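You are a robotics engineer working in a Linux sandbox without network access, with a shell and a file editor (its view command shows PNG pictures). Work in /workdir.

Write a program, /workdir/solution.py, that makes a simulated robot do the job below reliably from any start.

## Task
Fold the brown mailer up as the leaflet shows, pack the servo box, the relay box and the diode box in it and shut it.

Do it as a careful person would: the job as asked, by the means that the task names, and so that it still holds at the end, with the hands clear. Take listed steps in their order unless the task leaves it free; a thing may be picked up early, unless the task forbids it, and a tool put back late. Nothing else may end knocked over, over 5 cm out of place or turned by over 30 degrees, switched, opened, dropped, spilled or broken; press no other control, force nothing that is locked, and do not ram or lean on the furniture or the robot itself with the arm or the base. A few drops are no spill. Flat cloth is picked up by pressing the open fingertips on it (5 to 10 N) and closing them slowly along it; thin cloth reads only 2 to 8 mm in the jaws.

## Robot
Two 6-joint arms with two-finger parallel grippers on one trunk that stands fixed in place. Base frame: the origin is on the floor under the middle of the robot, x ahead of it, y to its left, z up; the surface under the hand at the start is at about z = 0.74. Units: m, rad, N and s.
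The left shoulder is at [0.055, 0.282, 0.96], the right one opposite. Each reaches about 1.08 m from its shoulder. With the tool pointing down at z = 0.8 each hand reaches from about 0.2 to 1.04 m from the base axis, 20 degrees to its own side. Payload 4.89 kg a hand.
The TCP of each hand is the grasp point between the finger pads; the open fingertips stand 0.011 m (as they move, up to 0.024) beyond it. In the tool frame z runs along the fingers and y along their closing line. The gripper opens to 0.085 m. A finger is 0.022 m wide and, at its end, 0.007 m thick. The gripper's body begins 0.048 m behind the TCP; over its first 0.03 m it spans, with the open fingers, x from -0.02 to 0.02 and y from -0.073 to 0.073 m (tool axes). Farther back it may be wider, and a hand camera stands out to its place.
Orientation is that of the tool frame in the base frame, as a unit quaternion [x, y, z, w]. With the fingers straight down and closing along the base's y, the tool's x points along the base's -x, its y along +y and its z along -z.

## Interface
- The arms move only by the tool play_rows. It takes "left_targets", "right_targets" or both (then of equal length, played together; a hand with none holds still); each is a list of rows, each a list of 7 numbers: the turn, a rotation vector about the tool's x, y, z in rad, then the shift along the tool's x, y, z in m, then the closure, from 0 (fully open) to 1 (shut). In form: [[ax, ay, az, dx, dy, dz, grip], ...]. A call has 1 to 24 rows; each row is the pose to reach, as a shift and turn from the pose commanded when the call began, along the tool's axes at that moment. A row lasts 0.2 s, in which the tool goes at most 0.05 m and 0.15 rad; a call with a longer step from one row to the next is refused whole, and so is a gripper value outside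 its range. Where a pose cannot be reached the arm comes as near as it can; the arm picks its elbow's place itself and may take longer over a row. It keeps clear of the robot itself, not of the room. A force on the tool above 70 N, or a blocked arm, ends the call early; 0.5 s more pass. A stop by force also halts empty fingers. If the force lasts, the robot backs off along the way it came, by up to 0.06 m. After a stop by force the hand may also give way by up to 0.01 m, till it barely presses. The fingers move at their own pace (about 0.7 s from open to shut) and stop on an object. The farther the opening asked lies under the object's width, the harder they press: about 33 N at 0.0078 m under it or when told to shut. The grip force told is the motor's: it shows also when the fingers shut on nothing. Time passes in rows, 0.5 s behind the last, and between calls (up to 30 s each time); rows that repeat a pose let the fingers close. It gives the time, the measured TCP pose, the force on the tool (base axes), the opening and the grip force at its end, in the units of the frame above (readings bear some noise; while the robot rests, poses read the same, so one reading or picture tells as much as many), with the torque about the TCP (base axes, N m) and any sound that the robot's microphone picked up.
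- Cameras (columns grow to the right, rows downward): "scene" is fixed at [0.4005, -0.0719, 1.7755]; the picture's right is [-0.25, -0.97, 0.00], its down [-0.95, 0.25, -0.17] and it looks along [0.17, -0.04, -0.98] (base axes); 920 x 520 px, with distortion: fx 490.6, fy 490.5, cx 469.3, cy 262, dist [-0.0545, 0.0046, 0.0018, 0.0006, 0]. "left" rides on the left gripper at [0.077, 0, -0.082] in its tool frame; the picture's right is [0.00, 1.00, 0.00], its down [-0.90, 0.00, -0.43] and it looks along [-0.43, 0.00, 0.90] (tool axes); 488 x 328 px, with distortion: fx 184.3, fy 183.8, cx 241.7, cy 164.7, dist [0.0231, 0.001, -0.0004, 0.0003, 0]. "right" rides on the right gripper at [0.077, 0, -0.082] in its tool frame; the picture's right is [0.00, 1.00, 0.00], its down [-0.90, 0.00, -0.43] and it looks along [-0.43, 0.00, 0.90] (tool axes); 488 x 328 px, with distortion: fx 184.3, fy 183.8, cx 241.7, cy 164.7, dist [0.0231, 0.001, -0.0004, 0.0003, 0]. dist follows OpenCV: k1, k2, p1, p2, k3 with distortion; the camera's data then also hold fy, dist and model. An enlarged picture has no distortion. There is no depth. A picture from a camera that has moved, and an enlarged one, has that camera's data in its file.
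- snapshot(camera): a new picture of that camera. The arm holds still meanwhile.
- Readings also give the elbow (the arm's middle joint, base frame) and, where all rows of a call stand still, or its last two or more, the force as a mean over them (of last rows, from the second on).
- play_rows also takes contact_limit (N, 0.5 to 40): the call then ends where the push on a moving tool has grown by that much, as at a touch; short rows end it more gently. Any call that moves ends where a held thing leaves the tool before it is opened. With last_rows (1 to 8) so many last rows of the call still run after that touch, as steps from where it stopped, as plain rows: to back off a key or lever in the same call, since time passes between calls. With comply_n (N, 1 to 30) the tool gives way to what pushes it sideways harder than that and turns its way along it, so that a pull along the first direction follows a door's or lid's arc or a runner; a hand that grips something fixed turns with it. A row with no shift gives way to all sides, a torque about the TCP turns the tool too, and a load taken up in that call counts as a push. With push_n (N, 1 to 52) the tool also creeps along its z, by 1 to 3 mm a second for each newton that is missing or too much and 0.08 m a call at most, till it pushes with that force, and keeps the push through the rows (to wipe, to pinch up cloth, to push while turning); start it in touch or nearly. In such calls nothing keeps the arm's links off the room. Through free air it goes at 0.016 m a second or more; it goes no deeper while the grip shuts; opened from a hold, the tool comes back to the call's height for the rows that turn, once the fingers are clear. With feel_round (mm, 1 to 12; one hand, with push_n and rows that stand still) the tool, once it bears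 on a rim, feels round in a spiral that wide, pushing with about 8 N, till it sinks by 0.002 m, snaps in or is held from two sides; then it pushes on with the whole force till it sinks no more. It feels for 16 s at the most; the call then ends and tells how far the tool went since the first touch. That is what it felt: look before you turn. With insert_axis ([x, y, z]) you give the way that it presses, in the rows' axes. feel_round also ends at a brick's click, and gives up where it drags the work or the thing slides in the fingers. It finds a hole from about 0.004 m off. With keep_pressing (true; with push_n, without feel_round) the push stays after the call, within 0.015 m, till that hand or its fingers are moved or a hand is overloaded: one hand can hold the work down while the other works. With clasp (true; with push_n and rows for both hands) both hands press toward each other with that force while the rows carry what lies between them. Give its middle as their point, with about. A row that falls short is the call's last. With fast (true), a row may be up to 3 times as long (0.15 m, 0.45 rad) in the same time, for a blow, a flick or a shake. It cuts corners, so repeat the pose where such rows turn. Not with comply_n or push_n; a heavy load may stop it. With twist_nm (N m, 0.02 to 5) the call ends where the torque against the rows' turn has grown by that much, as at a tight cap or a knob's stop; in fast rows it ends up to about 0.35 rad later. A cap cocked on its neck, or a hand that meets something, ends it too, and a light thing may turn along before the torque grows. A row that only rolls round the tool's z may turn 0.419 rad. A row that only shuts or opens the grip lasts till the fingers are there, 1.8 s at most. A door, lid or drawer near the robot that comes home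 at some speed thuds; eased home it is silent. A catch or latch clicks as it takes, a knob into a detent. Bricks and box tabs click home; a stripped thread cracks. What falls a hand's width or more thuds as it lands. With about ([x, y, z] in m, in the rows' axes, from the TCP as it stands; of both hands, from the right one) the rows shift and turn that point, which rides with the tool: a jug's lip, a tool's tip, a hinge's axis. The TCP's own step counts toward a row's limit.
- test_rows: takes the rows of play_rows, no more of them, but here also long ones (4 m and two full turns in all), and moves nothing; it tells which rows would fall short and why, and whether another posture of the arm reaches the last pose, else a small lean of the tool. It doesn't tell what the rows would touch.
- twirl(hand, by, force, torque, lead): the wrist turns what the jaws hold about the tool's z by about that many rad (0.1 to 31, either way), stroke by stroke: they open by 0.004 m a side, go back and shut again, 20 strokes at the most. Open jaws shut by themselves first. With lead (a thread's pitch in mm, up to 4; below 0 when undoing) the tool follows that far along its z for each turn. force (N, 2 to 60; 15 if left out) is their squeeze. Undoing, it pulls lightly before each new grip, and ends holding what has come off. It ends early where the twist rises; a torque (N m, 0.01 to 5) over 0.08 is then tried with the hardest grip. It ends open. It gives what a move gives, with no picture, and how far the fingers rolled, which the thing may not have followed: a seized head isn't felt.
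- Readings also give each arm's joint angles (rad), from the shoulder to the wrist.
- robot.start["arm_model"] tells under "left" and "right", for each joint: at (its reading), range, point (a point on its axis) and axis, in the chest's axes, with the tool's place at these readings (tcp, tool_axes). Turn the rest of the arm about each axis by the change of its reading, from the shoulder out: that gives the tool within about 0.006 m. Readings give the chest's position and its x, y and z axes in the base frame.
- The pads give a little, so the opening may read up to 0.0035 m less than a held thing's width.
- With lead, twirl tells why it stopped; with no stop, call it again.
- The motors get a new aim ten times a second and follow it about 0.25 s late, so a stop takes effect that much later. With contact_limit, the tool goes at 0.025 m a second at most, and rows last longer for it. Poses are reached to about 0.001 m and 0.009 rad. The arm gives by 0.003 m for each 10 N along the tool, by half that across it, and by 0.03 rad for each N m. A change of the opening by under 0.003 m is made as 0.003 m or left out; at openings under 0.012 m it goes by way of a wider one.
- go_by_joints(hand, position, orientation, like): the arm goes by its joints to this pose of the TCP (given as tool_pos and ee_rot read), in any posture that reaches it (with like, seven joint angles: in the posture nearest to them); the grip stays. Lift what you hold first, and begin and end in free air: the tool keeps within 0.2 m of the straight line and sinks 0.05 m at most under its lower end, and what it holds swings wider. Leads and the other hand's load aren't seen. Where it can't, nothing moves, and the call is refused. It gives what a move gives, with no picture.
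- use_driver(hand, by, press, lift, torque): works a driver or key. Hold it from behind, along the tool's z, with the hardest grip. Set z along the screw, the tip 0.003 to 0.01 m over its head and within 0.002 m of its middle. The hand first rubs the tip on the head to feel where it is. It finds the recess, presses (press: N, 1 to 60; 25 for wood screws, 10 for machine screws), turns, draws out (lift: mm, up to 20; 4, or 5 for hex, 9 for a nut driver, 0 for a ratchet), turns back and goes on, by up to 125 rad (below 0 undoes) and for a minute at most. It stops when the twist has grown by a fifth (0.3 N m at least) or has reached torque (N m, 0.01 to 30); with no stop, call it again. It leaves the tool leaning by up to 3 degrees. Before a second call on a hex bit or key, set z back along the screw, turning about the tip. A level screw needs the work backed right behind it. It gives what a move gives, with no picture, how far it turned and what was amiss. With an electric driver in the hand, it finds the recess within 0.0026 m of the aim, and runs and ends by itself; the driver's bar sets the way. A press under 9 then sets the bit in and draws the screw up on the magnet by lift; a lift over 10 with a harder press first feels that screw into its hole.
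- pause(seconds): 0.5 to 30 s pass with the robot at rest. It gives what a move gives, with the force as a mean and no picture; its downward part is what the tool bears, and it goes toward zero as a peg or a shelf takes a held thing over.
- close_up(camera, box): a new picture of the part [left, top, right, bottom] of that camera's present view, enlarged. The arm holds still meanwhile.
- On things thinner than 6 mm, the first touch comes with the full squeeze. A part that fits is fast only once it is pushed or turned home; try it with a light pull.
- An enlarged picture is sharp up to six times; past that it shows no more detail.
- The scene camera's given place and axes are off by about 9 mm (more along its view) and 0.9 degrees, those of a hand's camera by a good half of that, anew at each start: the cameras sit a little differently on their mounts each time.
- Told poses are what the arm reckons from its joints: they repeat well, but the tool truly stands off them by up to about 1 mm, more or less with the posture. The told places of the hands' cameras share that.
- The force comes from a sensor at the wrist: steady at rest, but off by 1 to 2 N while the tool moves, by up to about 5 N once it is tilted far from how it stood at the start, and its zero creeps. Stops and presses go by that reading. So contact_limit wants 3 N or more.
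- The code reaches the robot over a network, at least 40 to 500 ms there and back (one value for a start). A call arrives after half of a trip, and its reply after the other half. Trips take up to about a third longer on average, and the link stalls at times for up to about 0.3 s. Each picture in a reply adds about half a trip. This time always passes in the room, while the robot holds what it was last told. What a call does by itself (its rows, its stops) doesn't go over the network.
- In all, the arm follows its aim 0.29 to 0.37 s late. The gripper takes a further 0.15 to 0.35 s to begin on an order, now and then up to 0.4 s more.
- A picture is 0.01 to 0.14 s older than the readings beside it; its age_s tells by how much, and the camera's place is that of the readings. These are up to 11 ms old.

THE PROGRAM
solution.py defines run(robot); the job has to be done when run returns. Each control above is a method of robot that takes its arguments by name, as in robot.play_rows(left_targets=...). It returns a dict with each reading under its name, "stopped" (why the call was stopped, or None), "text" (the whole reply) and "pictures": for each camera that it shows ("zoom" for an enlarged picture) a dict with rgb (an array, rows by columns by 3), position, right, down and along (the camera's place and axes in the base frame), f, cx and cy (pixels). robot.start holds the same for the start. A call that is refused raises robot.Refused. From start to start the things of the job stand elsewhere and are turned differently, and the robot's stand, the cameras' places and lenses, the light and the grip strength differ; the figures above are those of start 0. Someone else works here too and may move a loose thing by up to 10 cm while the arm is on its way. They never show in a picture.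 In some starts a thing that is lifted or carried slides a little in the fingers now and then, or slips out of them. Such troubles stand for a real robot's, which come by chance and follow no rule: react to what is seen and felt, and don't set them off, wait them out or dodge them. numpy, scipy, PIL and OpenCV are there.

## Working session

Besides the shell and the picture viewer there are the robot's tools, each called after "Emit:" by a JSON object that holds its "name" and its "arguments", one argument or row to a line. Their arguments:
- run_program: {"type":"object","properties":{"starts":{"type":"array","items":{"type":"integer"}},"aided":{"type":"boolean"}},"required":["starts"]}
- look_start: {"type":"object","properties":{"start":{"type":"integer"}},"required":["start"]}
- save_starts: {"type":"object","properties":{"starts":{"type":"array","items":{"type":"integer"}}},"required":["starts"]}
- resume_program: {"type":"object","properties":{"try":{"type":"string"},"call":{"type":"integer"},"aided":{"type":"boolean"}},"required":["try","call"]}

Start 0 reads:
t: 0.0
left_tool_pos: [0.5931, 0.2665, 1.0349]
left_ee_rot: [-0.001, 1.0, 0.0, 0.0]
left_ft_force: [0.0, 0.0, 0.0]
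left_ft_torque: [0.0, 0.0, 0.0]
left_gripper_width: 0.0851
left_finger_force: 0.1
left_joint angles: [0.037, 0.143, 0.0, 1.696, 1.838, 1.571, 0.037]
left_elbow: [0.1201, 0.4109, 1.381]
right_tool_pos: [0.6795, -0.359, 1.0718]
right_ee_rot: [-0.001, 1.0, -0.001, 0.001]
right_ft_force: [0.0, 0.0, 0.0]
right_ft_torque: [0.0, 0.0, 0.0]
right_gripper_width: 0.0851
right_finger_force: 0.1
right_joint angles: [-0.119, 0.284, 0.0, 1.426, 1.71, 1.573, -0.119]
right_elbow: [0.1789, -0.4271, 1.368]
chest position: [-0.0, 0.0001, 0.9601]
chest axes: [[1.0, 0.0004, 0.0], [-0.0004, 1.0, 0.0], [0.0, 0.0, 1.0]]
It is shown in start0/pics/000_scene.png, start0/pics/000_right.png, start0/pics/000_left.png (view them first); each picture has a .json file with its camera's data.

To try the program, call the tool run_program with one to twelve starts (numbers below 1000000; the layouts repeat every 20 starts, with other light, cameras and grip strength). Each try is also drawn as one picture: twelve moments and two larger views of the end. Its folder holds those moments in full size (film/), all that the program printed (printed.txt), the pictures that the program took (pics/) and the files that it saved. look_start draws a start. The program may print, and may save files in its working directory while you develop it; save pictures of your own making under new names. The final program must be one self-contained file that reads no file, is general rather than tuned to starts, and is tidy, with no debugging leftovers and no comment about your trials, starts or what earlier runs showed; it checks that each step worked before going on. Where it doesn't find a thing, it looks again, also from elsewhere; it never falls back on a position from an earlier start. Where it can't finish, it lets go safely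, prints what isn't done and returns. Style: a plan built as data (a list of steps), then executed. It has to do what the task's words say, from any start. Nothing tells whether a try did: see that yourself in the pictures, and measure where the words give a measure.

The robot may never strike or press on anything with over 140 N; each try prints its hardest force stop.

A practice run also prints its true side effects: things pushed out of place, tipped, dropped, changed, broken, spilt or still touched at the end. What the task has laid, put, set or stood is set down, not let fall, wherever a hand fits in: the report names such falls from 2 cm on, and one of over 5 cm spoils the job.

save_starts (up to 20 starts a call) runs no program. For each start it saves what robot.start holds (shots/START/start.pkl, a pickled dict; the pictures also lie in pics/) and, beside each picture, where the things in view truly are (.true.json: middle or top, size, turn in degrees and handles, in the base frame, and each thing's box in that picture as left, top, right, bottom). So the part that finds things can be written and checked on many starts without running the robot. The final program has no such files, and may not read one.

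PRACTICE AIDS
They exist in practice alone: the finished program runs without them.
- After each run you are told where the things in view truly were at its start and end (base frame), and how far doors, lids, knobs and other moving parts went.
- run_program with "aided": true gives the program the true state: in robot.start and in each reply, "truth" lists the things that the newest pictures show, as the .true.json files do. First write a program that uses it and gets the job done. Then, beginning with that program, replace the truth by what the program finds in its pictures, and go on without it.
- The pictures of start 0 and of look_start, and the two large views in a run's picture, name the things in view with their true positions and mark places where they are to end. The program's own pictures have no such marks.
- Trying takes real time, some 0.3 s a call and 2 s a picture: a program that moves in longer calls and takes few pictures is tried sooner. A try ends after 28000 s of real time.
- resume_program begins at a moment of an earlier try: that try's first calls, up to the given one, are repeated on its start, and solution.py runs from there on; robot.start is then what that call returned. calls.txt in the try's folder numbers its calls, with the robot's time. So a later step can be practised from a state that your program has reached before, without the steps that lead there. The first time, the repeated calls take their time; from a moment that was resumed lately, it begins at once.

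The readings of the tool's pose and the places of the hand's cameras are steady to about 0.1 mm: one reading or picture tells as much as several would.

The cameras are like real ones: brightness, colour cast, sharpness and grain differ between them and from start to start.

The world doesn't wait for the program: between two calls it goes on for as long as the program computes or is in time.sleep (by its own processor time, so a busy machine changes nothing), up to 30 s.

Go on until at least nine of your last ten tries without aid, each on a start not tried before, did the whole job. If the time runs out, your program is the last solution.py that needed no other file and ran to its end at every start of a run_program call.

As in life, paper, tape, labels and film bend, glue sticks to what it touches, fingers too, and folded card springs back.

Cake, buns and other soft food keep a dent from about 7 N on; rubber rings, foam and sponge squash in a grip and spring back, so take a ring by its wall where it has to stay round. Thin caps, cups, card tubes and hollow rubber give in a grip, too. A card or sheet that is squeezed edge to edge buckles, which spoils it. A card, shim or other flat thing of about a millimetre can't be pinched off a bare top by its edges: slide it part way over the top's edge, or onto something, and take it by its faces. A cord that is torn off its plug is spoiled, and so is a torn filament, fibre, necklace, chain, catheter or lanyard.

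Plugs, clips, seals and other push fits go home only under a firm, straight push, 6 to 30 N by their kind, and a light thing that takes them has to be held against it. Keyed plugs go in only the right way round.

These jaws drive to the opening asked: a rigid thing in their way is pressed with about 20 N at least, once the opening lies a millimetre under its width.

```bash
cd /workdir; ls -laR . | head -50; cat start0/pics/*.json; nproc; free -g
```

```text
.:
total 16
drwxr-xr-x  4 agent agent 4096 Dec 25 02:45 .
drwxr-xr-x 22 root  root  4096 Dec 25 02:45 ..
drwxr-xr-x  2 agent agent 4096 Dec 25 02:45 pics
drwxr-xr-x  3 agent agent 4096 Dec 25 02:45 start0

./pics:
total 8
drwxr-xr-x 2 agent agent 4096 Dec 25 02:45 .
drwxr-xr-x 4 agent agent 4096 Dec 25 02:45 ..

./start0:
total 12
drwxr-xr-x 3 agent agent 4096 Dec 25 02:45 .
drwxr-xr-x 4 agent agent 4096 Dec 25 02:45 ..
drwxr-xr-x 2 agent agent 4096 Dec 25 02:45 pics

./start0/pics:
total 1196
drwxr-xr-x 2 agent agent   4096 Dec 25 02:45 .
drwxr-xr-x 3 agent agent   4096 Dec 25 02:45 ..
-rw-r--r-- 1 agent agent    270 Jan  1  1970 000_left.json
-rw-r--r-- 1 agent agent 250302 Jan  1  1970 000_left.png
-rw-r--r-- 1 agent agent    274 Jan  1  1970 000_right.json
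-rw-r--r-- 1 agent agent 219639 Jan  1  1970 000_right.png
-rw-r--r-- 1 agent agent    277 Jan  1  1970 000_scene.json
-rw-r--r-- 1 agent agent 728623 Jan  1  1970 000_scene.png
{"position": [0.5155, 0.2668, 1.1179], "right": [-0.0016, 1.0, -0.0012], "down": [0.9029, 0.0019, 0.43], "along": [0.43, -0.0004, -0.9029], "f": 184.3, "cx": 241.7, "cy": 164.7, "fy": 183.8, "dist": [0.0231, 0.001, -0.0004, 0.0003, 0], "model": "radial", "age_s": 0.036}{"position": [0.6025, -0.3588, 1.153], "right": [-0.0021, 1.0, -0.0038], "down": [0.9025, 0.0036, 0.4308], "along": [0.4308, -0.0026, -0.9025], "f": 184.3, "cx": 241.7, "cy": 164.7, "fy": 183.8, "dist": [0.0231, 0.001, -0.0004, 0.0003, 0], "model": "radial", "age_s": 0.044}{"position": [0.4005, -0.0719, 1.7755], "right": [-0.2548, -0.967, 0.0], "down": [-0.9523, 0.2509, -0.1736], "along": [0.1679, -0.0442, -0.9848], "f": 490.6, "cx": 469.3, "cy": 262.0, "fy": 490.5, "dist": [-0.0545, 0.0046, 0.0018, 0.0006, 0], "model": "radial", "age_s": 0.025}2
               total        used        free      shared  buff/cache   available
Mem:               3           0           3           0           0           3
Swap:              0           0           0
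```

View /workdir/start0/pics/000_scene.png

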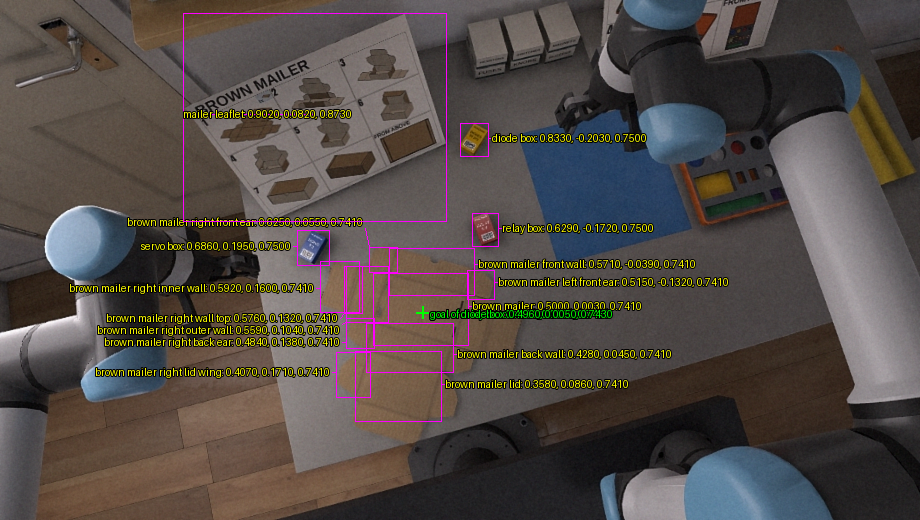

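View /workdir/start0/pics/000_right.png

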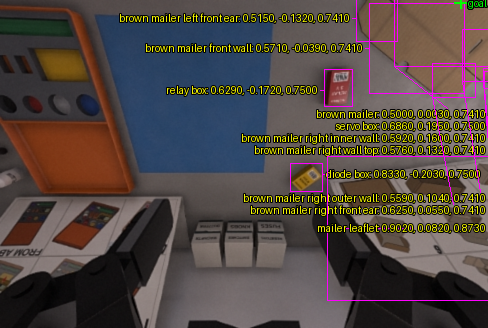

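View /workdir/start0/pics/000_left.png

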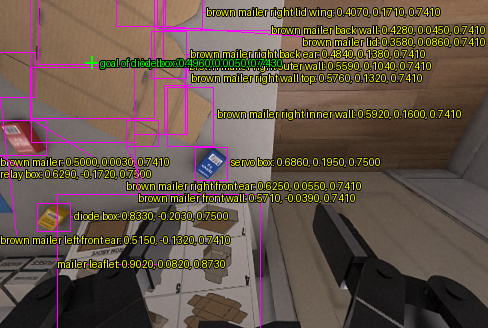

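Emit:
{"name": "save_starts", "arguments": {
  "starts": [0,1,2,3,4,5,6,7,8,9,10,11,12,13,14,15,16,17,18,19]
}}

```text
shots/0: start.pkl, pics/000_scene.true.json, pics/000_right.true.json, pics/000_left.true.json
shots/1: start.pkl, pics/000_scene.true.json, pics/000_right.true.json, pics/000_left.true.json
shots/2: start.pkl, pics/000_scene.true.json, pics/000_right.true.json, pics/000_left.true.json
shots/3: start.pkl, pics/000_scene.true.json, pics/000_right.true.json, pics/000_left.true.json
shots/4: start.pkl, pics/000_scene.true.json, pics/000_right.true.json, pics/000_left.true.json
shots/5: start.pkl, pics/000_scene.true.json, pics/000_right.true.json, pics/000_left.true.json
shots/6: start.pkl, pics/000_scene.true.json, pics/000_right.true.json, pics/000_left.true.json
shots/7: start.pkl, pics/000_scene.true.json, pics/000_right.true.json, pics/000_left.true.json
shots/8: start.pkl, pics/000_scene.true.json, pics/000_right.true.json, pics/000_left.true.json
shots/9: start.pkl, pics/000_scene.true.json, pics/000_right.true.json, pics/000_left.true.json
shots/10: start.pkl, pics/000_scene.true.json, pics/000_right.true.json, pics/000_left.true.json
shots/11: start.pkl, pics/000_scene.true.json, pics/000_right.true.json, pics/000_left.true.json
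shots/12: start.pkl, pics/000_scene.true.json, pics/000_right.true.json, pics/000_left.true.json
shots/13: start.pkl, pics/000_scene.true.json, pics/000_right.true.json, pics/000_left.true.json
shots/14: start.pkl, pics/000_scene.true.json, pics/000_right.true.json, pics/000_left.true.json
shots/15: start.pkl, pics/000_scene.true.json, pics/000_right.true.json, pics/000_left.true.json
shots/16: start.pkl, pics/000_scene.true.json, pics/000_right.true.json, pics/000_left.true.json
shots/17: start.pkl, pics/000_scene.true.json, pics/000_right.true.json, pics/000_left.true.json
shots/18: start.pkl, pics/000_scene.true.json, pics/000_right.true.json, pics/000_left.true.json
shots/19: start.pkl, pics/000_scene.true.json, pics/000_right.true.json, pics/000_left.true.json
```

```bash
cd /workdir; ls shots/0 shots/0/pics; python3 -c "
import json
d=json.load(open('shots/0/pics/000_scene.true.json'))
print(type(d))
for t in (d if isinstance(d,list) else d.items()): print(t)
"; python3 -c "
import pickle
d=pickle.load(open('shots/0/start.pkl','rb'))
for k,v in d.items():
    if k!='pictures': print(k, v)
print({k:list(v.keys()) for k,v in d['pictures'].items()})
"; python3 --version; pip list 2>/dev/null
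```

```text
shots/0:
pics
start.pkl

shots/0/pics:
000_left.json
000_left.png
000_left.true.json
000_right.json
000_right.png
000_right.true.json
000_scene.json
000_scene.png
000_scene.true.json
<class 'dict'>
('time_s', 0.0)
('things', [{'name': 'brown mailer', 'centre': [0.5, 0.003, 0.741], 'size': [0.176, 0.108, 0.003], 'yaw': 60.0, 'tilt': 0, 'foot_top_z': [0.74, 0.743], 'box': [373, 273, 468, 345]}, {'name': 'servo box', 'centre': [0.686, 0.195, 0.75], 'size': [0.036, 0.062, 0.021], 'yaw': -132.0, 'tilt': 0, 'foot_top_z': [0.74, 0.761], 'box': [297, 230, 329, 265]}, {'name': 'brown mailer inside', 'top': [0.496, 0.005, 0.743], 'size': [0.132, 0.081], 'yaw': 60.0}, {'name': 'relay box', 'centre': [0.629, -0.172, 0.75], 'size': [0.036, 0.062, 0.021], 'yaw': -85.0, 'tilt': 0, 'foot_top_z': [0.74, 0.761], 'box': [472, 213, 498, 246]}, {'name': 'diode box', 'centre': [0.833, -0.203, 0.75], 'size': [0.036, 0.062, 0.021], 'yaw': -136.0, 'tilt': 0, 'foot_top_z': [0.74, 0.761], 'box': [460, 123, 488, 156]}, {'name': 'brown mailer right inner wall', 'centre': [0.592, 0.16, 0.741], 'handles': [[0.602, 0.178, 0.741]], 'moves': 'turns', 'axis': [0.86, -0.51, 0.0], 'pivot': [0.577, 0.135, 0.741], 'now': 0.0, 'shut_open': [90.0, 0.0], 'box': [320, 261, 359, 312]}, {'name': 'brown mailer right wall top', 'centre': [0.576, 0.132, 0.741], 'moves': 'turns', 'axis': [0.86, -0.51, 0.0], 'pivot': [0.574, 0.129, 0.741], 'now': 0.0, 'shut_open': [90.0, 0.0], 'box': [344, 266, 362, 313]}, {'name': 'brown mailer right outer wall', 'centre': [0.559, 0.104, 0.741], 'moves': 'turns', 'axis': [0.86, -0.51, 0.0], 'pivot': [0.545, 0.079, 0.741], 'now': -0.0, 'shut_open': [90.0, 0.0], 'box': [346, 266, 388, 322]}, {'name': 'brown mailer right back ear', 'centre': [0.484, 0.138, 0.741], 'handles':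 [[0.497, 0.152, 0.741]], 'moves': 'turns', 'axis': [0.86, -0.51, 0.0], 'pivot': [0.471, 0.118, 0.741], 'now': 0.0, 'shut_open': [90.0, 0.0], 'box': [346, 318, 374, 348]}, {'name': 'brown mailer right lid wing', 'centre': [0.407, 0.171, 0.741], 'handles': [[0.408, 0.194, 0.741]], 'moves': 'turns', 'axis': [0.86, -0.51, 0.0], 'pivot': [0.398, 0.152, 0.741], 'now': 0.0, 'shut_open': [90.0, 0.0], 'box': [336, 352, 370, 397]}, {'name': 'brown mailer right front ear', 'centre': [0.625, 0.055, 0.741], 'handles': [[0.631, 0.073, 0.741]], 'moves': 'turns', 'axis': [0.86, -0.51, 0.0], 'pivot': [0.615, 0.034, 0.741], 'now': -0.0, 'shut_open': [90.0, 0.0], 'box': [369, 247, 397, 272]}, {'name': 'brown mailer back wall', 'centre': [0.428, 0.045, 0.741], 'moves': 'turns', 'axis': [0.51, 0.86, 0.0], 'pivot': [0.453, 0.03, 0.741], 'now': -0.0, 'shut_open': [90.0, 0.0], 'box': [366, 323, 453, 372]}, {'name': 'mailer leaflet', 'centre': [0.902, 0.082, 0.873], 'size': [0.42, 0.193, 0.265], 'yaw': -80.0, 'tilt': 0, 'foot_top_z': [0.74, 1.005], 'box': [183, 13, 446, 221]}, {'name': 'brown mailer lid', 'centre': [0.358, 0.086, 0.741], 'moves': 'turns', 'axis': [0.51, 0.86, 0.0], 'pivot': [0.403, 0.06, 0.741], 'now': -0.0, 'shut_open': [90.0, 0.0], 'box': [355, 351, 441, 421]}, {'name': 'brown mailer front wall', 'centre': [0.571, -0.039, 0.741], 'moves': 'turns', 'axis': [-0.51, -0.86, 0.0], 'pivot': [0.546, -0.024, 0.741], 'now': 0.0, 'shut_open': [90.0, 0.0], 'box': [389, 248, 474, 295]}, {'name': 'brown mailer left front ear', 'centre': [0.515, -0.132, 0.741], 'handles': [[0.503, -0.146, 0.741]], 'moves': 'turns', 'axis': [-0.86, 0.51, 0.0], 'pivot': [0.529, -0.113, 0.741], 'now': -0.0, 'shut_open': [90.0, 0.0], 'box': [467, 270, 494, 299]}])
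stopped None
text t: 0.0
left_tool_pos: [0.5931, 0.2665, 1.0349]
left_ee_rot: [-0.001, 1.0, 0.0, 0.0]
left_ft_force: [0.0, 0.0, 0.0]
left_ft_torque: [0.0, 0.0, 0.0]
left_gripper_width: 0.0851
left_finger_force: 0.1
left_joint angles: [0.037, 0.143, 0.0, 1.696, 1.838, 1.571, 0.037]
left_elbow: [0.1201, 0.4109, 1.381]
right_tool_pos: [0.6795, -0.359, 1.0718]
right_ee_rot: [-0.001, 1.0, -0.001, 0.001]
right_ft_force: [0.0, 0.0, 0.0]
right_ft_torque: [0.0, 0.0, 0.0]
right_gripper_width: 0.0851
right_finger_force: 0.1
right_joint angles: [-0.119, 0.284, 0.0, 1.426, 1.71, 1.573, -0.119]
right_elbow: [0.1789, -0.4271, 1.368]
chest position: [-0.0, 0.0001, 0.9601]
chest axes: [[1.0, 0.0004, 0.0], [-0.0004, 1.0, 0.0], [0.0, 0.0, 1.0]]
t 0.0
left_tool_pos [0.5931, 0.2665, 1.0349]
left_ee_rot [-0.001, 1.0, 0.0, 0.0]
left_ft_force [0.0, 0.0, 0.0]
left_ft_torque [0.0, 0.0, 0.0]
left_gripper_width 0.0851
left_finger_force 0.1
left_joint angles [0.037, 0.143, 0.0, 1.696, 1.838, 1.571, 0.037]
left_elbow [0.1201, 0.4109, 1.381]
right_tool_pos [0.6795, -0.359, 1.0718]
right_ee_rot [-0.001, 1.0, -0.001, 0.001]
right_ft_force [0.0, 0.0, 0.0]
right_ft_torque [0.0, 0.0, 0.0]
right_gripper_width 0.0851
right_finger_force 0.1
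right_joint angles [-0.119, 0.284, 0.0, 1.426, 1.71, 1.573, -0.119]
right_elbow [0.1789, -0.4271, 1.368]
chest position [-0.0, 0.0001, 0.9601]
chest axes [[1.0, 0.0004, 0.0], [-0.0004, 1.0, 0.0], [0.0, 0.0, 1.0]]
arm_model {'left': {'at': [0.03665, 0.14259, 0.0, 1.69594, 1.83853, 1.57045, 0.03718], 'range': [[-2.96706, 2.96706], [-1.65806, 1.95477], [0.0, 0.0], [0.03491, 2.86234], [-1.15192, 4.76475], [-2.96706, 2.96706], [-3.05433, 3.05433]], 'point': [[0.06, 0.42, 0.0], [0.0549, 0.2821, 0.0], [0.0549, 0.2821, 0.0], [0.1201, 0.4108, 0.4207], [0.4979, 0.3969, 0.317], [0.4932, 0.27, 0.317], [0.5932, 0.2663, 0.217]], 'axis': [[0.0, 0.0, -1.0], [0.0367, 0.9993, 0.0], [0.0, 0.0, 0.0], [0.0367, 0.9993, 0.0], [-0.0367, -0.9993, 0.0], [0.9993, -0.0367, 0.0001], [0.0, 0.0003, 1.0]], 'slides': [False, False, False, False, False, False, False], 'tcp': [0.5932, 0.2662, 0.075], 'tool_axes': [[-1.0, -0.0005, 0.0], [-0.0005, 1.0, -0.0003], [0.0, -0.0003, -1.0]]}, 'right': {'at': [-0.11816, 0.28449, 0.0, 1.42524, 1.71112, 1.57324, -0.11903], 'range': [[-2.96706, 2.96706], [-1.65806, 1.95477], [0.0, 0.0], [0.03491, 2.86234], [-1.15192, 4.76475], [-2.96706, 2.96706], [-3.05433, 3.05433]], 'point': [[0.06, -0.42, 0.0], [0.0763, -0.283, 0.0], [0.0763, -0.283, 0.0], [0.1793, -0.4271, 0.4079], [0.5648, -0.4729, 0.3536], [0.5798, -0.3468, 0.3536], [0.6792, -0.3588, 0.2537]], 'axis': [[0.0, 0.0, 1.0], [0.1179, 0.993, 0.0], [0.0, 0.0, 0.0], [0.1179, 0.993, 0.0], [-0.1179, -0.993, 0.0], [-0.993, 0.1179, -0.0013], [0.001, -0.0026, -1.0]], 'slides': [False, False, False, False, False, False, False], 'tcp': [0.6793, -0.3592, 0.1117], 'tool_axes': [[-1.0, -0.0009, -0.001], [-0.0009, 1.0, -0.0026], [0.001, -0.0026, -1.0]]}}
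{'scene': ['position', 'right', 'down', 'along', 'f', 'cx', 'cy', 'fy', 'dist', 'model', 'age_s', 'rgb'], 'right': ['position', 'right', 'down', 'along', 'f', 'cx', 'cy', 'fy', 'dist', 'model', 'age_s', 'rgb'], 'left': ['position', 'right', 'down', 'along', 'f', 'cx', 'cy', 'fy', 'dist', 'model', 'age_s', 'rgb']}
Python 3.13.15
```

View /workdir/shots/0/pics/000_scene.png

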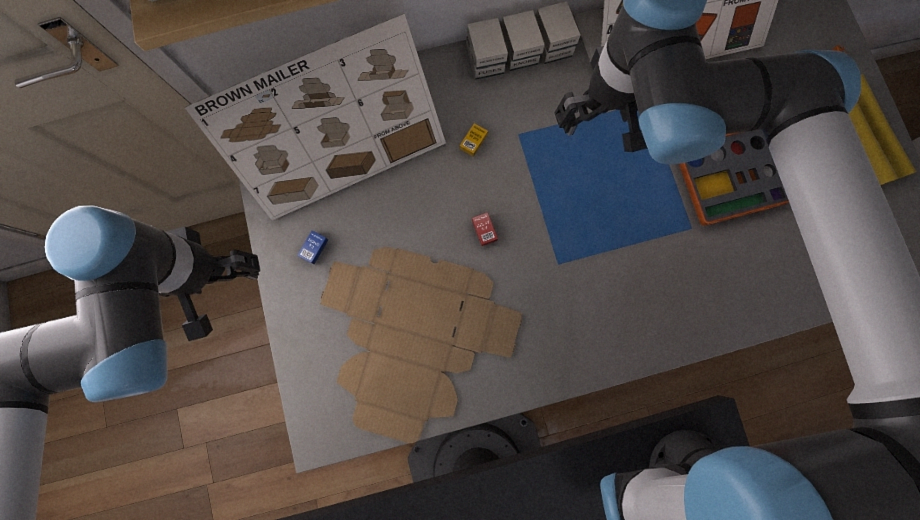

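```bash
cd /workdir; mkdir -p v; python3 -c "
from PIL import Image, ImageDraw
for k in range(0,20,4):
    W=Image.new('RGB',(1840,1040))
    for i in range(4):
        im=Image.open(f'shots/{k+i}/pics/000_scene.png').convert('RGB')
        ImageDraw.Draw(im).text((5,5),str(k+i),fill=(255,255,0))
        W.paste(im,((i%2)*920,(i//2)*520))
    W.save(f'v/m{k}.png')
"
python3 -c "
import json,pickle
for s in range(20):
    th={}
    for c in ['scene','left','right']:
        for t in json.load(open(f'shots/{s}/pics/000_{c}.true.json'))['things']:
            th[t['name']]=t
    d=pickle.load(open(f'shots/{s}/start.pkl','rb'))
    print(s, d['left_tool_pos'], d['right_tool_pos'], d['chest position'], d['pictures']['scene']['position'])
    for n,t in th.items():
        if 'size' in t and 'centre' in t: print('    ',n,t['centre'],t['size'],t['yaw'],t['tilt'])
"
```

```text
0 [0.5931, 0.2665, 1.0349] [0.6795, -0.359, 1.0718] [-0.0, 0.0001, 0.9601] [ 0.4005 -0.0719  1.7755]
     brown mailer [0.5, 0.003, 0.741] [0.176, 0.108, 0.003] 60.0 0
     servo box [0.686, 0.195, 0.75] [0.036, 0.062, 0.021] -132.0 0
     relay box [0.629, -0.172, 0.75] [0.036, 0.062, 0.021] -85.0 0
     diode box [0.833, -0.203, 0.75] [0.036, 0.062, 0.021] -136.0 0
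     mailer leaflet [0.902, 0.082, 0.873] [0.42, 0.193, 0.265] -80.0 0
1 [0.5167, 0.2172, 1.0348] [0.5985, -0.3791, 1.0579] [-0.0001, 0.0, 0.9601] [ 0.3569 -0.1016  1.7843]
     brown mailer [0.609, -0.021, 0.741] [0.176, 0.108, 0.003] -17.0 0
     servo box [0.488, 0.227, 0.75] [0.036, 0.062, 0.021] 148.0 0
     relay box [0.565, -0.199, 0.75] [0.036, 0.062, 0.021] -94.0 0
     diode box [0.77, -0.225, 0.752] [0.036, 0.062, 0.021] 163.0 2
2 [0.5211, 0.2071, 1.0299] [0.6491, -0.4481, 1.0357] [-0.0001, 0.0001, 0.96] [ 0.4412 -0.1224  1.7561]
     brown mailer [0.519, -0.056, 0.741] [0.176, 0.108, 0.003] -68.0 0
     servo box [0.644, 0.207, 0.75] [0.036, 0.062, 0.021] 37.0 0
     relay box [0.381, -0.24, 0.75] [0.036, 0.062, 0.021] -66.0 0
     diode box [0.72, -0.198, 0.75] [0.036, 0.062, 0.021] 166.0 0
3 [0.6486, 0.1877, 1.0141] [0.5396, -0.2542, 1.076] [-0.0, -0.0001, 0.96] [ 0.3199 -0.0201  1.7561]
     brown mailer [0.519, -0.023, 0.741] [0.176, 0.108, 0.003] -105.0 0
     servo box [0.54, 0.261, 0.75] [0.036, 0.062, 0.021] 112.0 0
     relay box [0.566, -0.235, 0.75] [0.036, 0.062, 0.021] -51.0 0
     diode box [0.762, -0.288, 0.752] [0.036, 0.062, 0.021] -53.0 2
4 [0.7168, 0.3483, 1.0006] [0.5826, -0.2791, 0.9869] [0.0001, 0.0001, 0.96] [ 0.4535 -0.1553  1.6838]
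     brown mailer [0.562, -0.049, 0.741] [0.176, 0.108, 0.003] 23.0 0
     servo box [0.677, 0.185, 0.75] [0.036, 0.062, 0.021] -2.0 0
     relay box [0.778, -0.175, 0.75] [0.036, 0.062, 0.021] -82.0 0
     diode box [0.825, -0.001, 0.75] [0.036, 0.062, 0.021] 13.0 0
5 [0.6847, 0.22, 1.0326] [0.6663, -0.3799, 1.0348] [-0.0001, -0.0001, 0.9601] [ 0.2929 -0.1406  1.7534]
     brown mailer [0.454, -0.036, 0.741] [0.176, 0.108, 0.003] -72.0 0
     servo box [0.531, 0.243, 0.75] [0.036, 0.062, 0.021] -17.0 0
     relay box [0.56, -0.257, 0.75] [0.036, 0.062, 0.021] 99.0 0
     diode box [0.744, -0.198, 0.75] [0.036, 0.062, 0.021] -33.0 0
     mailer leaflet [0.895, 0.071, 0.873] [0.42, 0.193, 0.265] -94.0 0
     switch carton [0.975, -0.368, 0.8] [0.07, 0.09, 0.04] -90.0 0
     magnet carton [0.977, -0.45, 0.8] [0.07, 0.09, 0.04] -88.0 0
     resistor carton [0.977, -0.286, 0.8] [0.07, 0.09, 0.04] -92.0 0
6 [0.5287, 0.3417, 1.0697] [0.5499, -0.1068, 1.0319] [0.0002, 0.0001, 0.96] [0.4183 0.0496 1.7544]
     brown mailer [0.598, 0.17, 0.741] [0.176, 0.108, 0.003] -141.0 0
     servo box [0.465, 0.38, 0.75] [0.036, 0.062, 0.021] -50.0 0
     relay box [0.44, -0.116, 0.75] [0.036, 0.062, 0.021] 118.0 0
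     diode box [0.558, -0.082, 0.75] [0.036, 0.062, 0.021] -3.0 0
7 [0.6492, 0.2229, 1.073] [0.6684, -0.3298, 1.0616] [-0.0, 0.0, 0.9601] [0.3876 0.0874 1.7373]
     brown mailer [0.487, 0.014, 0.741] [0.176, 0.108, 0.003] -74.0 0
     servo box [0.512, 0.26, 0.75] [0.036, 0.062, 0.021] -31.0 0
     relay box [0.389, -0.207, 0.75] [0.036, 0.062, 0.021] 167.0 0
     diode box [0.574, -0.245, 0.75] [0.036, 0.062, 0.021] -132.0 0
     switch carton [0.975, -0.368, 0.8] [0.07, 0.09, 0.04] -90.0 0
8 [0.5332, 0.2906, 1.0613] [0.6534, -0.2097, 0.9886] [0.0001, -0.0, 0.96] [0.4451 0.1232 1.7604]
     brown mailer [0.562, 0.087, 0.741] [0.176, 0.108, 0.003] -88.0 0
     servo box [0.386, 0.163, 0.75] [0.036, 0.062, 0.021] -66.0 0
     relay box [0.753, -0.094, 0.75] [0.036, 0.062, 0.021] -159.0 0
     diode box [0.476, -0.172, 0.75] [0.036, 0.062, 0.021] 144.0 0
9 [0.6446, 0.3178, 1.0534] [0.564, -0.2292, 0.9888] [-0.0001, 0.0, 0.96] [0.2852 0.0572 1.8018]
     brown mailer [0.611, 0.083, 0.741] [0.176, 0.108, 0.003] 158.0 0
     servo box [0.578, 0.288, 0.75] [0.036, 0.062, 0.021] 180.0 0
     relay box [0.796, -0.201, 0.75] [0.036, 0.062, 0.021] 72.0 0
     diode box [0.353, -0.112, 0.75] [0.036, 0.062, 0.021] 4.0 0
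10 [0.5933, 0.2876, 0.9777] [0.6244, -0.2, 1.0317] [-0.0, 0.0002, 0.9602] [ 0.4215 -0.0114  1.7759]
     brown mailer [0.644, 0.045, 0.741] [0.176, 0.108, 0.003] -81.0 0
     servo box [0.437, 0.158, 0.75] [0.036, 0.062, 0.021] 95.0 0
     relay box [0.591, -0.189, 0.75] [0.036, 0.062, 0.021] -97.0 0
     diode box [0.858, -0.139, 0.75] [0.036, 0.062, 0.021] -143.0 0
11 [0.5412, 0.1463, 1.0382] [0.7097, -0.2894, 1.0173] [0.0001, 0.0002, 0.9599] [ 0.3131 -0.0222  1.7186]
     brown mailer [0.632, 0.024, 0.741] [0.176, 0.108, 0.003] -101.0 0
     servo box [0.496, 0.204, 0.75] [0.036, 0.062, 0.021] -12.0 0
     relay box [0.52, -0.228, 0.75] [0.036, 0.062, 0.021] -67.0 0
     diode box [0.819, -0.196, 0.75] [0.036, 0.062, 0.021] 76.0 0
12 [0.5476, 0.1188, 1.0414] [0.579, -0.3043, 1.0105] [0.0, 0.0, 0.96] [ 0.5091 -0.0915  1.7284]
     brown mailer [0.661, -0.079, 0.741] [0.176, 0.108, 0.003] 45.0 0
     servo box [0.858, 0.205, 0.75] [0.036, 0.062, 0.021] -126.0 0
     relay box [0.579, -0.308, 0.75] [0.036, 0.062, 0.021] -28.0 0
     diode box [0.87, -0.124, 0.75] [0.036, 0.062, 0.021] -80.0 0
13 [0.5484, 0.1155, 0.9834] [0.5199, -0.3392, 0.9729] [0.0002, 0.0, 0.9601] [ 0.492  -0.0584  1.7399]
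     brown mailer [0.629, -0.019, 0.741] [0.176, 0.108, 0.003] 64.0 0
     servo box [0.608, 0.172, 0.75] [0.036, 0.062, 0.021] -138.0 0
     relay box [0.642, -0.252, 0.75] [0.036, 0.062, 0.021] 63.0 0
     diode box [0.747, -0.285, 0.75] [0.036, 0.062, 0.021] 119.0 0
14 [0.5546, 0.0807, 1.0808] [0.5685, -0.4808, 1.0404] [-0.0, 0.0, 0.96] [ 0.4701 -0.1724  1.7516]
     brown mailer [0.578, -0.123, 0.741] [0.176, 0.108, 0.003] 17.0 0
     servo box [0.767, 0.105, 0.75] [0.036, 0.062, 0.021] 171.0 0
     relay box [0.53, -0.31, 0.75] [0.036, 0.062, 0.021] -80.0 0
     diode box [0.785, -0.28, 0.75] [0.036, 0.062, 0.021] 160.0 0
15 [0.6598, 0.3064, 1.0322] [0.5247, -0.1963, 1.0735] [0.0, 0.0, 0.9602] [0.3772 0.0261 1.6951]
     brown mailer [0.525, 0.1, 0.741] [0.176, 0.108, 0.003] -150.0 0
     servo box [0.587, 0.298, 0.75] [0.036, 0.062, 0.021] -105.0 0
     relay box [0.511, -0.24, 0.75] [0.036, 0.062, 0.021] 94.0 0
     diode box [0.711, -0.204, 0.75] [0.036, 0.062, 0.021] 97.0 0
     mailer leaflet [0.885, 0.088, 0.873] [0.42, 0.193, 0.265] -79.0 0
16 [0.5535, 0.0886, 1.0579] [0.5488, -0.3551, 1.0473] [-0.0, -0.0002, 0.9599] [ 0.0612 -0.0945  1.9866]
     brown mailer [0.403, -0.027, 0.741] [0.176, 0.108, 0.003] -130.0 0
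     servo box [0.584, 0.199, 0.75] [0.036, 0.062, 0.021] -93.0 0
     relay box [0.402, -0.273, 0.75] [0.036, 0.062, 0.021] 152.0 0
     diode box [0.574, -0.308, 0.75] [0.036, 0.062, 0.021] 114.0 0
     mailer leaflet [0.839, -0.036, 0.873] [0.42, 0.193, 0.265] -69.0 0
17 [0.5317, 0.179, 1.0529] [0.5953, -0.248, 1.0116] [0.0, 0.0001, 0.96] [0.5789 0.226  1.7537]
     brown mailer [0.791, 0.049, 0.741] [0.176, 0.108, 0.003] 115.0 0
     servo box [0.564, 0.207, 0.75] [0.036, 0.062, 0.021] 29.0 0
     relay box [0.651, -0.286, 0.75] [0.036, 0.062, 0.021] 154.0 0
     diode box [0.75, -0.349, 0.752] [0.036, 0.062, 0.021] -112.0 3
18 [0.681, 0.2321, 1.0331] [0.5824, -0.3228, 0.9843] [0.0, -0.0001, 0.9599] [ 0.3592 -0.0858  1.744 ]
     brown mailer [0.464, -0.025, 0.741] [0.176, 0.108, 0.003] 48.0 0
     servo box [0.501, 0.22, 0.75] [0.036, 0.062, 0.021] 53.0 0
     relay box [0.645, -0.159, 0.75] [0.036, 0.062, 0.021] -121.0 0
     diode box [0.646, -0.267, 0.75] [0.036, 0.062, 0.021] -83.0 0
     mailer leaflet [0.849, -0.037, 0.873] [0.42, 0.193, 0.265] -93.0 0
19 [0.602, 0.2885, 0.9773] [0.5215, -0.2061, 1.032] [0.0, 0.0001, 0.9599] [0.4391 0.0623 1.7527]
     brown mailer [0.603, -0.008, 0.741] [0.176, 0.108, 0.003] -56.0 0
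     servo box [0.465, 0.24, 0.75] [0.036, 0.062, 0.021] -37.0 0
     relay box [0.533, -0.202, 0.75] [0.036, 0.062, 0.021] -83.0 0
     diode box [0.838, -0.121, 0.75] [0.036, 0.062, 0.021] 112.0 0
```

View /workdir/v/m0.png

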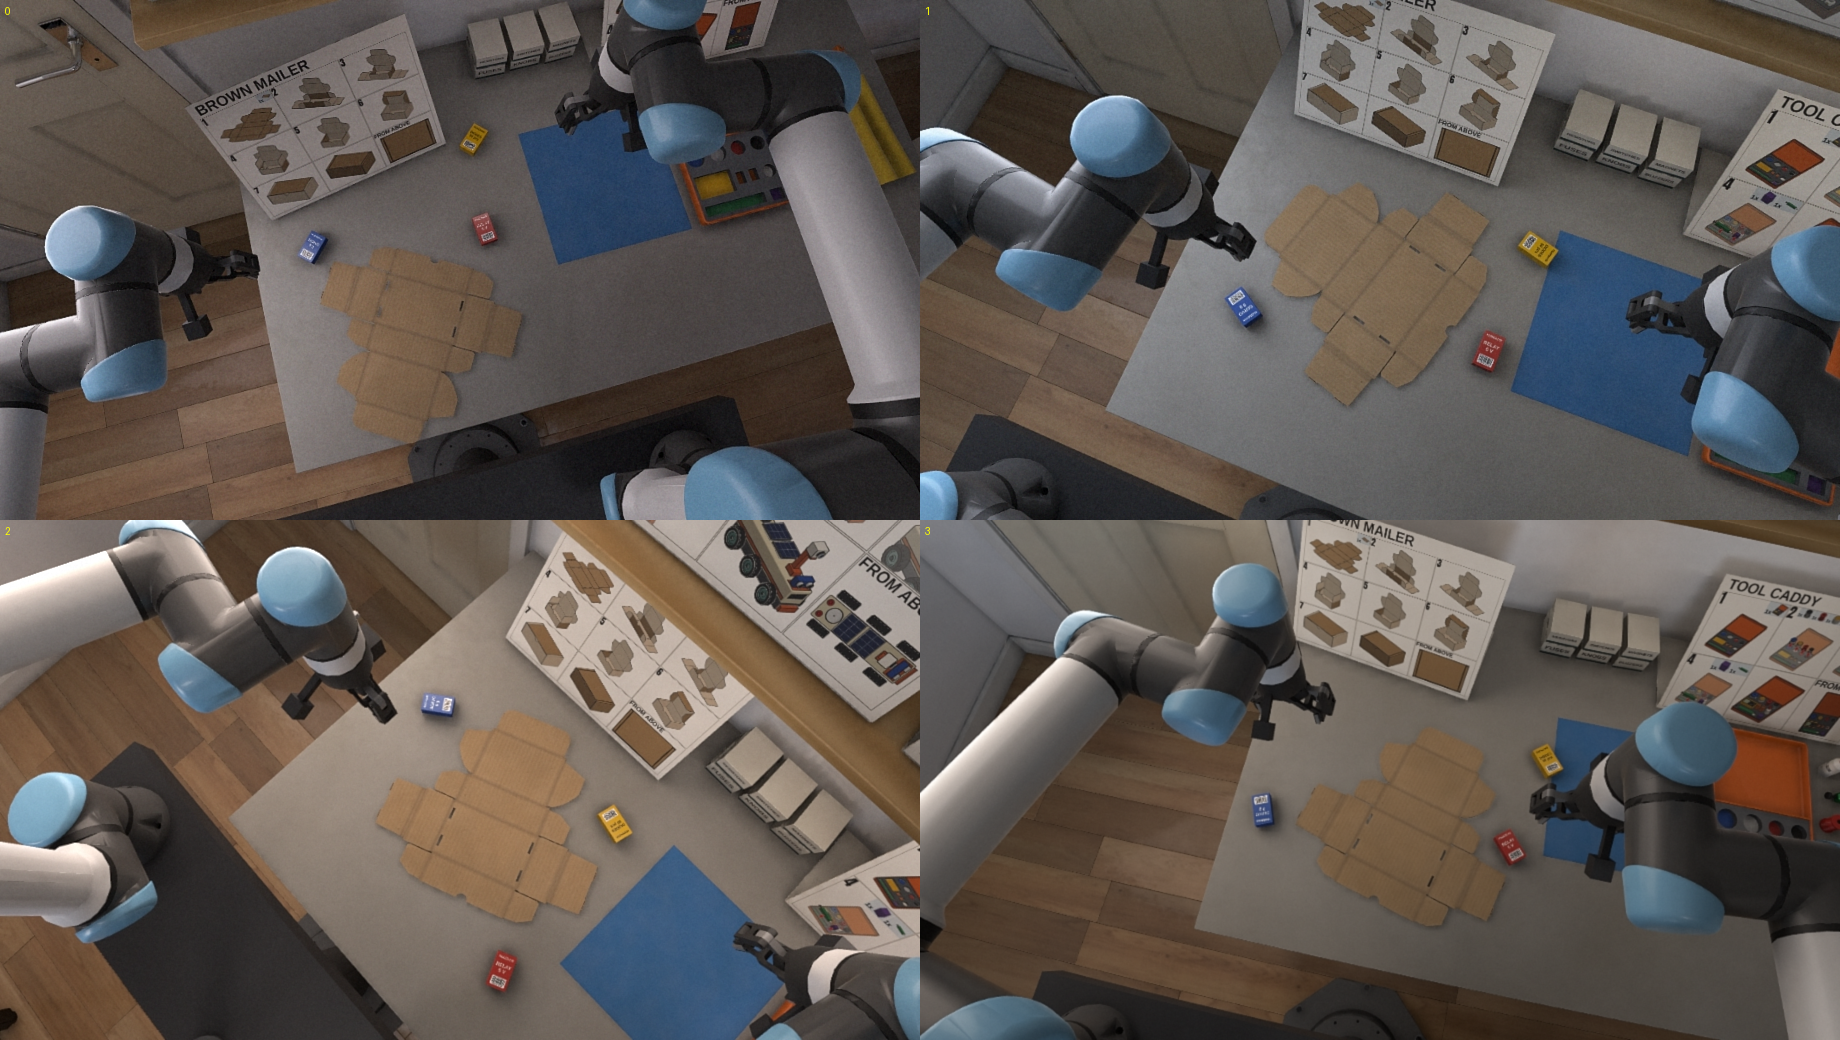

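```bash
cd /workdir; python3 -c "
from PIL import Image, ImageDraw
W=Image.new('RGB',(2000,1132))
for i in range(16):
    im=Image.open(f'shots/{4+i}/pics/000_scene.png').convert('RGB').resize((500,283),Image.LANCZOS)
    ImageDraw.Draw(im).text((5,5),str(4+i),fill=(255,255,0))
    W.paste(im,((i%4)*500,(i//4)*283))
W.save('v/mall.png')
"
python3 -c "
import json,pickle
import numpy as np
# collect the part geometry in the mailer frame
from collections import defaultdict
G=defaultdict(list)
for s in range(20):
    th={}
    for c in ['scene','left','right']:
        for t in json.load(open(f'shots/{s}/pics/000_{c}.true.json'))['things']:
            th[t['name']]=t
    m=th['brown mailer']
    c=np.array(m['centre']); 
    # yaw from pivots
    a=np.radians(m['yaw'])
    R=np.array([[np.cos(a),np.sin(a),0],[-np.sin(a),np.cos(a),0],[0,0,1]])
    for n,t in th.items():
        if 'pivot' in t:
            G[n].append(np.r_[R@(np.array(t['centre'])-c),R@(np.array(t['pivot'])-c),R@np.array(t['axis']), R@(np.array(t.get('handles',[c])[0])-c), t['shut_open']])
        if 'top' in t: G[n].append(np.r_[R@(np.array(t['top'])-c), t['size']])
np.set_printoptions(precision=4,suppress=True,linewidth=200)
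for n in sorted(G): print(n.ljust(32),len(G[n]),np.mean(G[n],0))
"
```

```text
brown mailer back wall           14 [ 0.0001  0.083   0.     -0.      0.054   0.      1.0011 -0.0024  0.      0.      0.      0.     90.      0.    ]
brown mailer front wall          9 [-0.0002 -0.0826  0.     -0.0003 -0.0541  0.     -1.0019  0.0016  0.      0.      0.      0.     90.      0.    ]
brown mailer inside              20 [-0.0001  0.004   0.002   0.132   0.081 ]
brown mailer left back ear       16 [-0.1085  0.0817  0.     -0.0849  0.0838  0.      0.0012  1.001   0.     -0.1269  0.0778  0.     90.      0.    ]
brown mailer left front ear      15 [-0.1087 -0.0816  0.     -0.0851 -0.0837  0.      0.0023  1.0018  0.     -0.1271 -0.0776  0.     90.      0.    ]
brown mailer left inner wall     15 [-0.1816 -0.      0.     -0.1533 -0.0001  0.      0.      1.0013  0.     -0.2025  0.      0.     90.      0.    ]
brown mailer left lid wing       13 [-0.098   0.1651  0.     -0.0769  0.1629  0.      0.001   1.0011  0.     -0.1179  0.1762  0.     90.      0.    ]
brown mailer left outer wall     14 [-0.1174 -0.      0.     -0.0883 -0.0001  0.     -0.0002  1.0013  0.      0.      0.      0.     90.      0.    ]
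brown mailer left wall top       14 [-0.1498  0.0001  0.     -0.1464 -0.0002  0.     -0.0003  1.0012  0.      0.      0.      0.     90.      0.    ]
brown mailer lid                 14 [-0.      0.1645  0.      0.      0.112   0.      1.001  -0.0015  0.      0.      0.      0.     90.      0.    ]
brown mailer right back ear      14 [ 0.1087  0.0815  0.      0.0852  0.0836  0.     -0.003  -1.0018  0.      0.1272  0.0775  0.     90.      0.    ]
brown mailer right front ear     8 [ 0.1086 -0.0814  0.      0.0851 -0.0836  0.      0.0004 -1.0016  0.      0.1267 -0.0777  0.     90.      0.    ]
brown mailer right inner wall    13 [ 0.1816 -0.0001  0.      0.1531 -0.      0.     -0.0015 -1.0011  0.      0.2025 -0.0001  0.     90.      0.    ]
brown mailer right lid wing      13 [ 0.0982  0.1649  0.      0.0771  0.1628  0.     -0.0024 -1.0014  0.      0.1182  0.176   0.     90.      0.    ]
brown mailer right outer wall    13 [ 0.1174 -0.0001  0.      0.0882 -0.      0.     -0.0014 -1.0018  0.      0.      0.      0.     90.      0.    ]
brown mailer right wall top      14 [ 0.1499 -0.0002  0.      0.1463 -0.0002  0.     -0.0017 -1.0012  0.      0.      0.      0.     90.      0.    ]
brown mailer tuck flap           12 [ 0.0001  0.2422  0.      0.0001  0.2166  0.      1.0013 -0.002   0.      0.0001  0.2598  0.     90.      0.    ]
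```

View /workdir/v/mall.png

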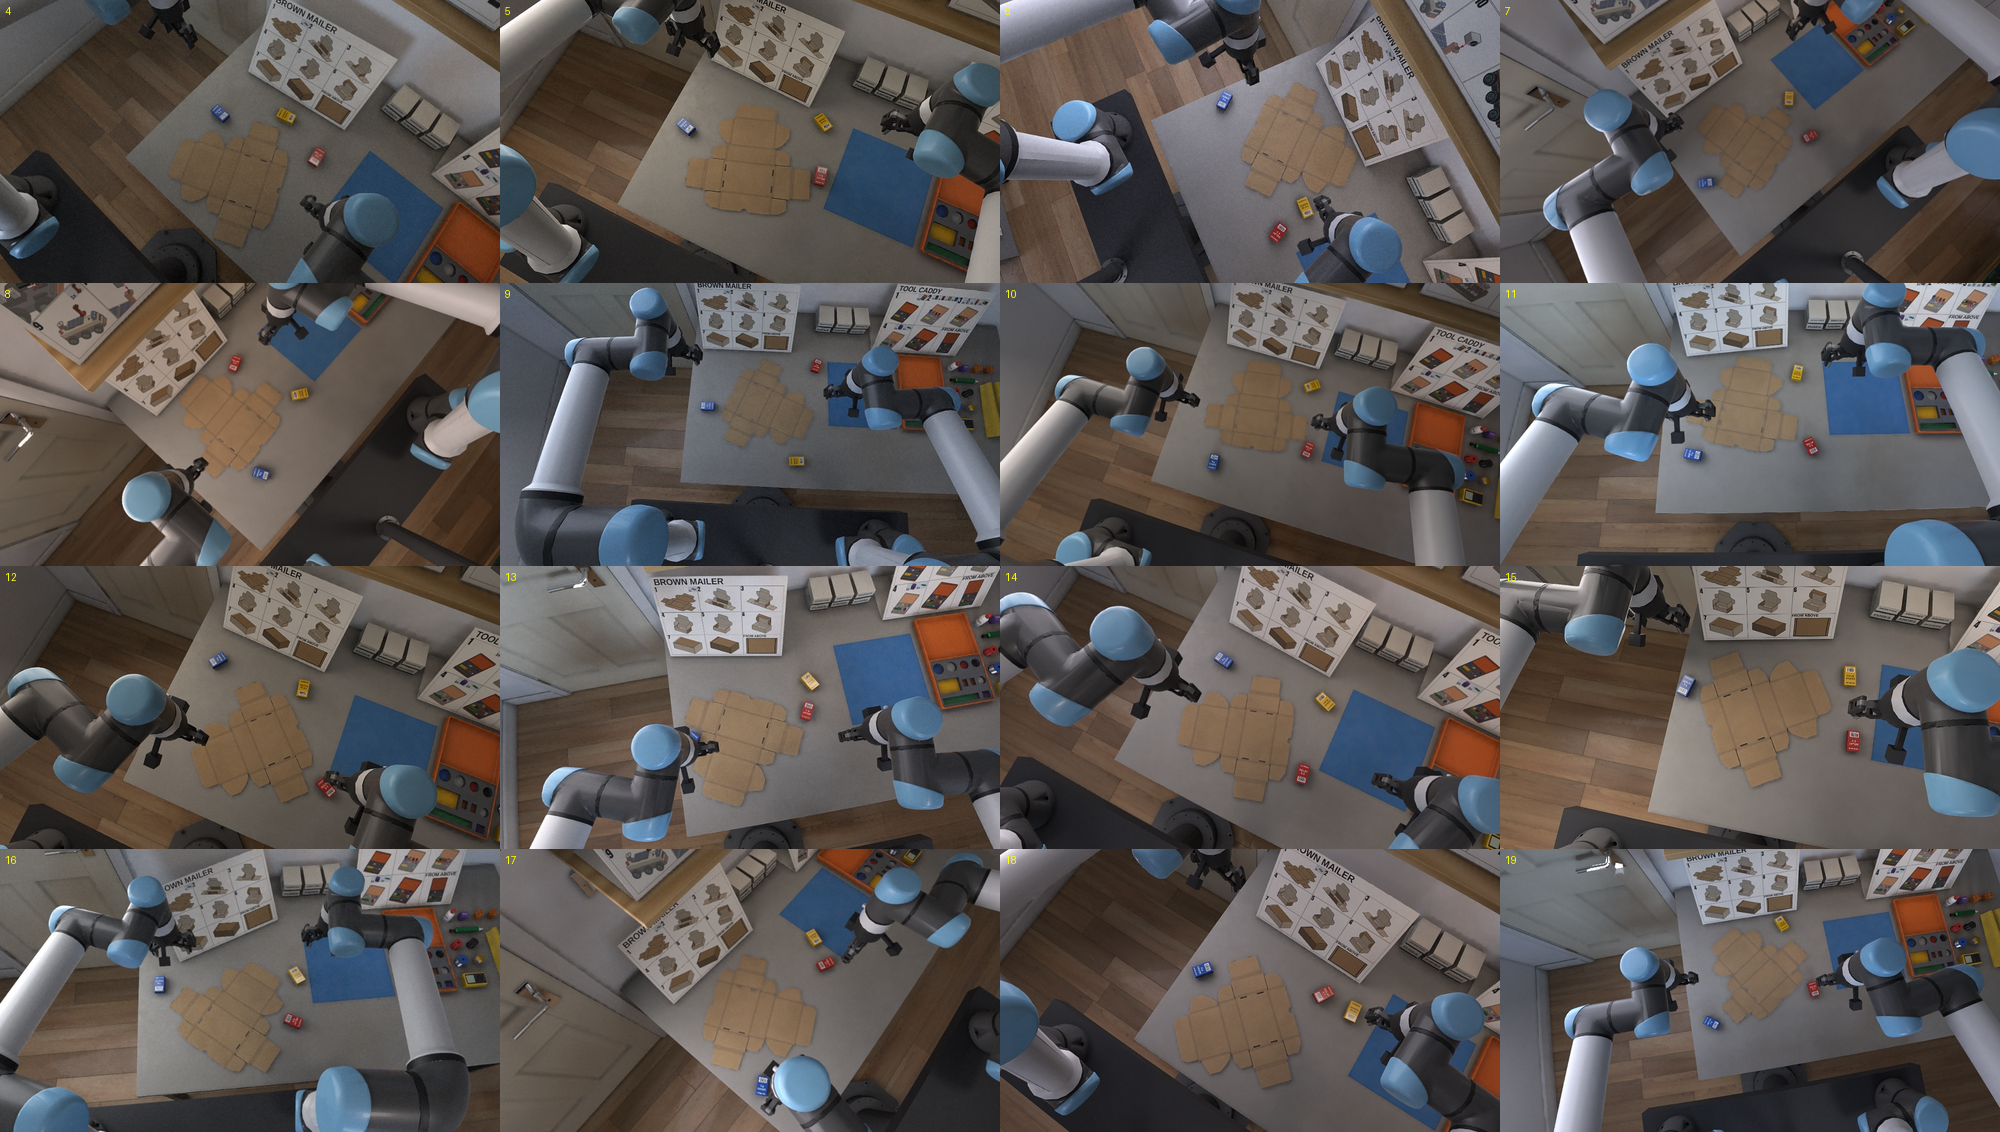

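```bash
cd /workdir; cat > solution.py <<'E'
def run(robot):
    r=robot.close_up(camera="scene", box=[270,0,530,170])
    print(r['text'])
    print({k:(v if k!='rgb' else v.shape) for k,v in r['pictures']['zoom'].items()})
    r=robot.close_up(camera="scene", box=[270,30,400,110])
    r=robot.close_up(camera="scene", box=[390,30,530,110])
    r=robot.close_up(camera="scene", box=[270,75,400,170])
    r=robot.close_up(camera="scene", box=[390,75,530,170])
    r=robot.close_up(camera="scene", box=[310,200,580,450])
    print(r.keys())
    print(dir(robot))
E
```

```text
(no output)
```

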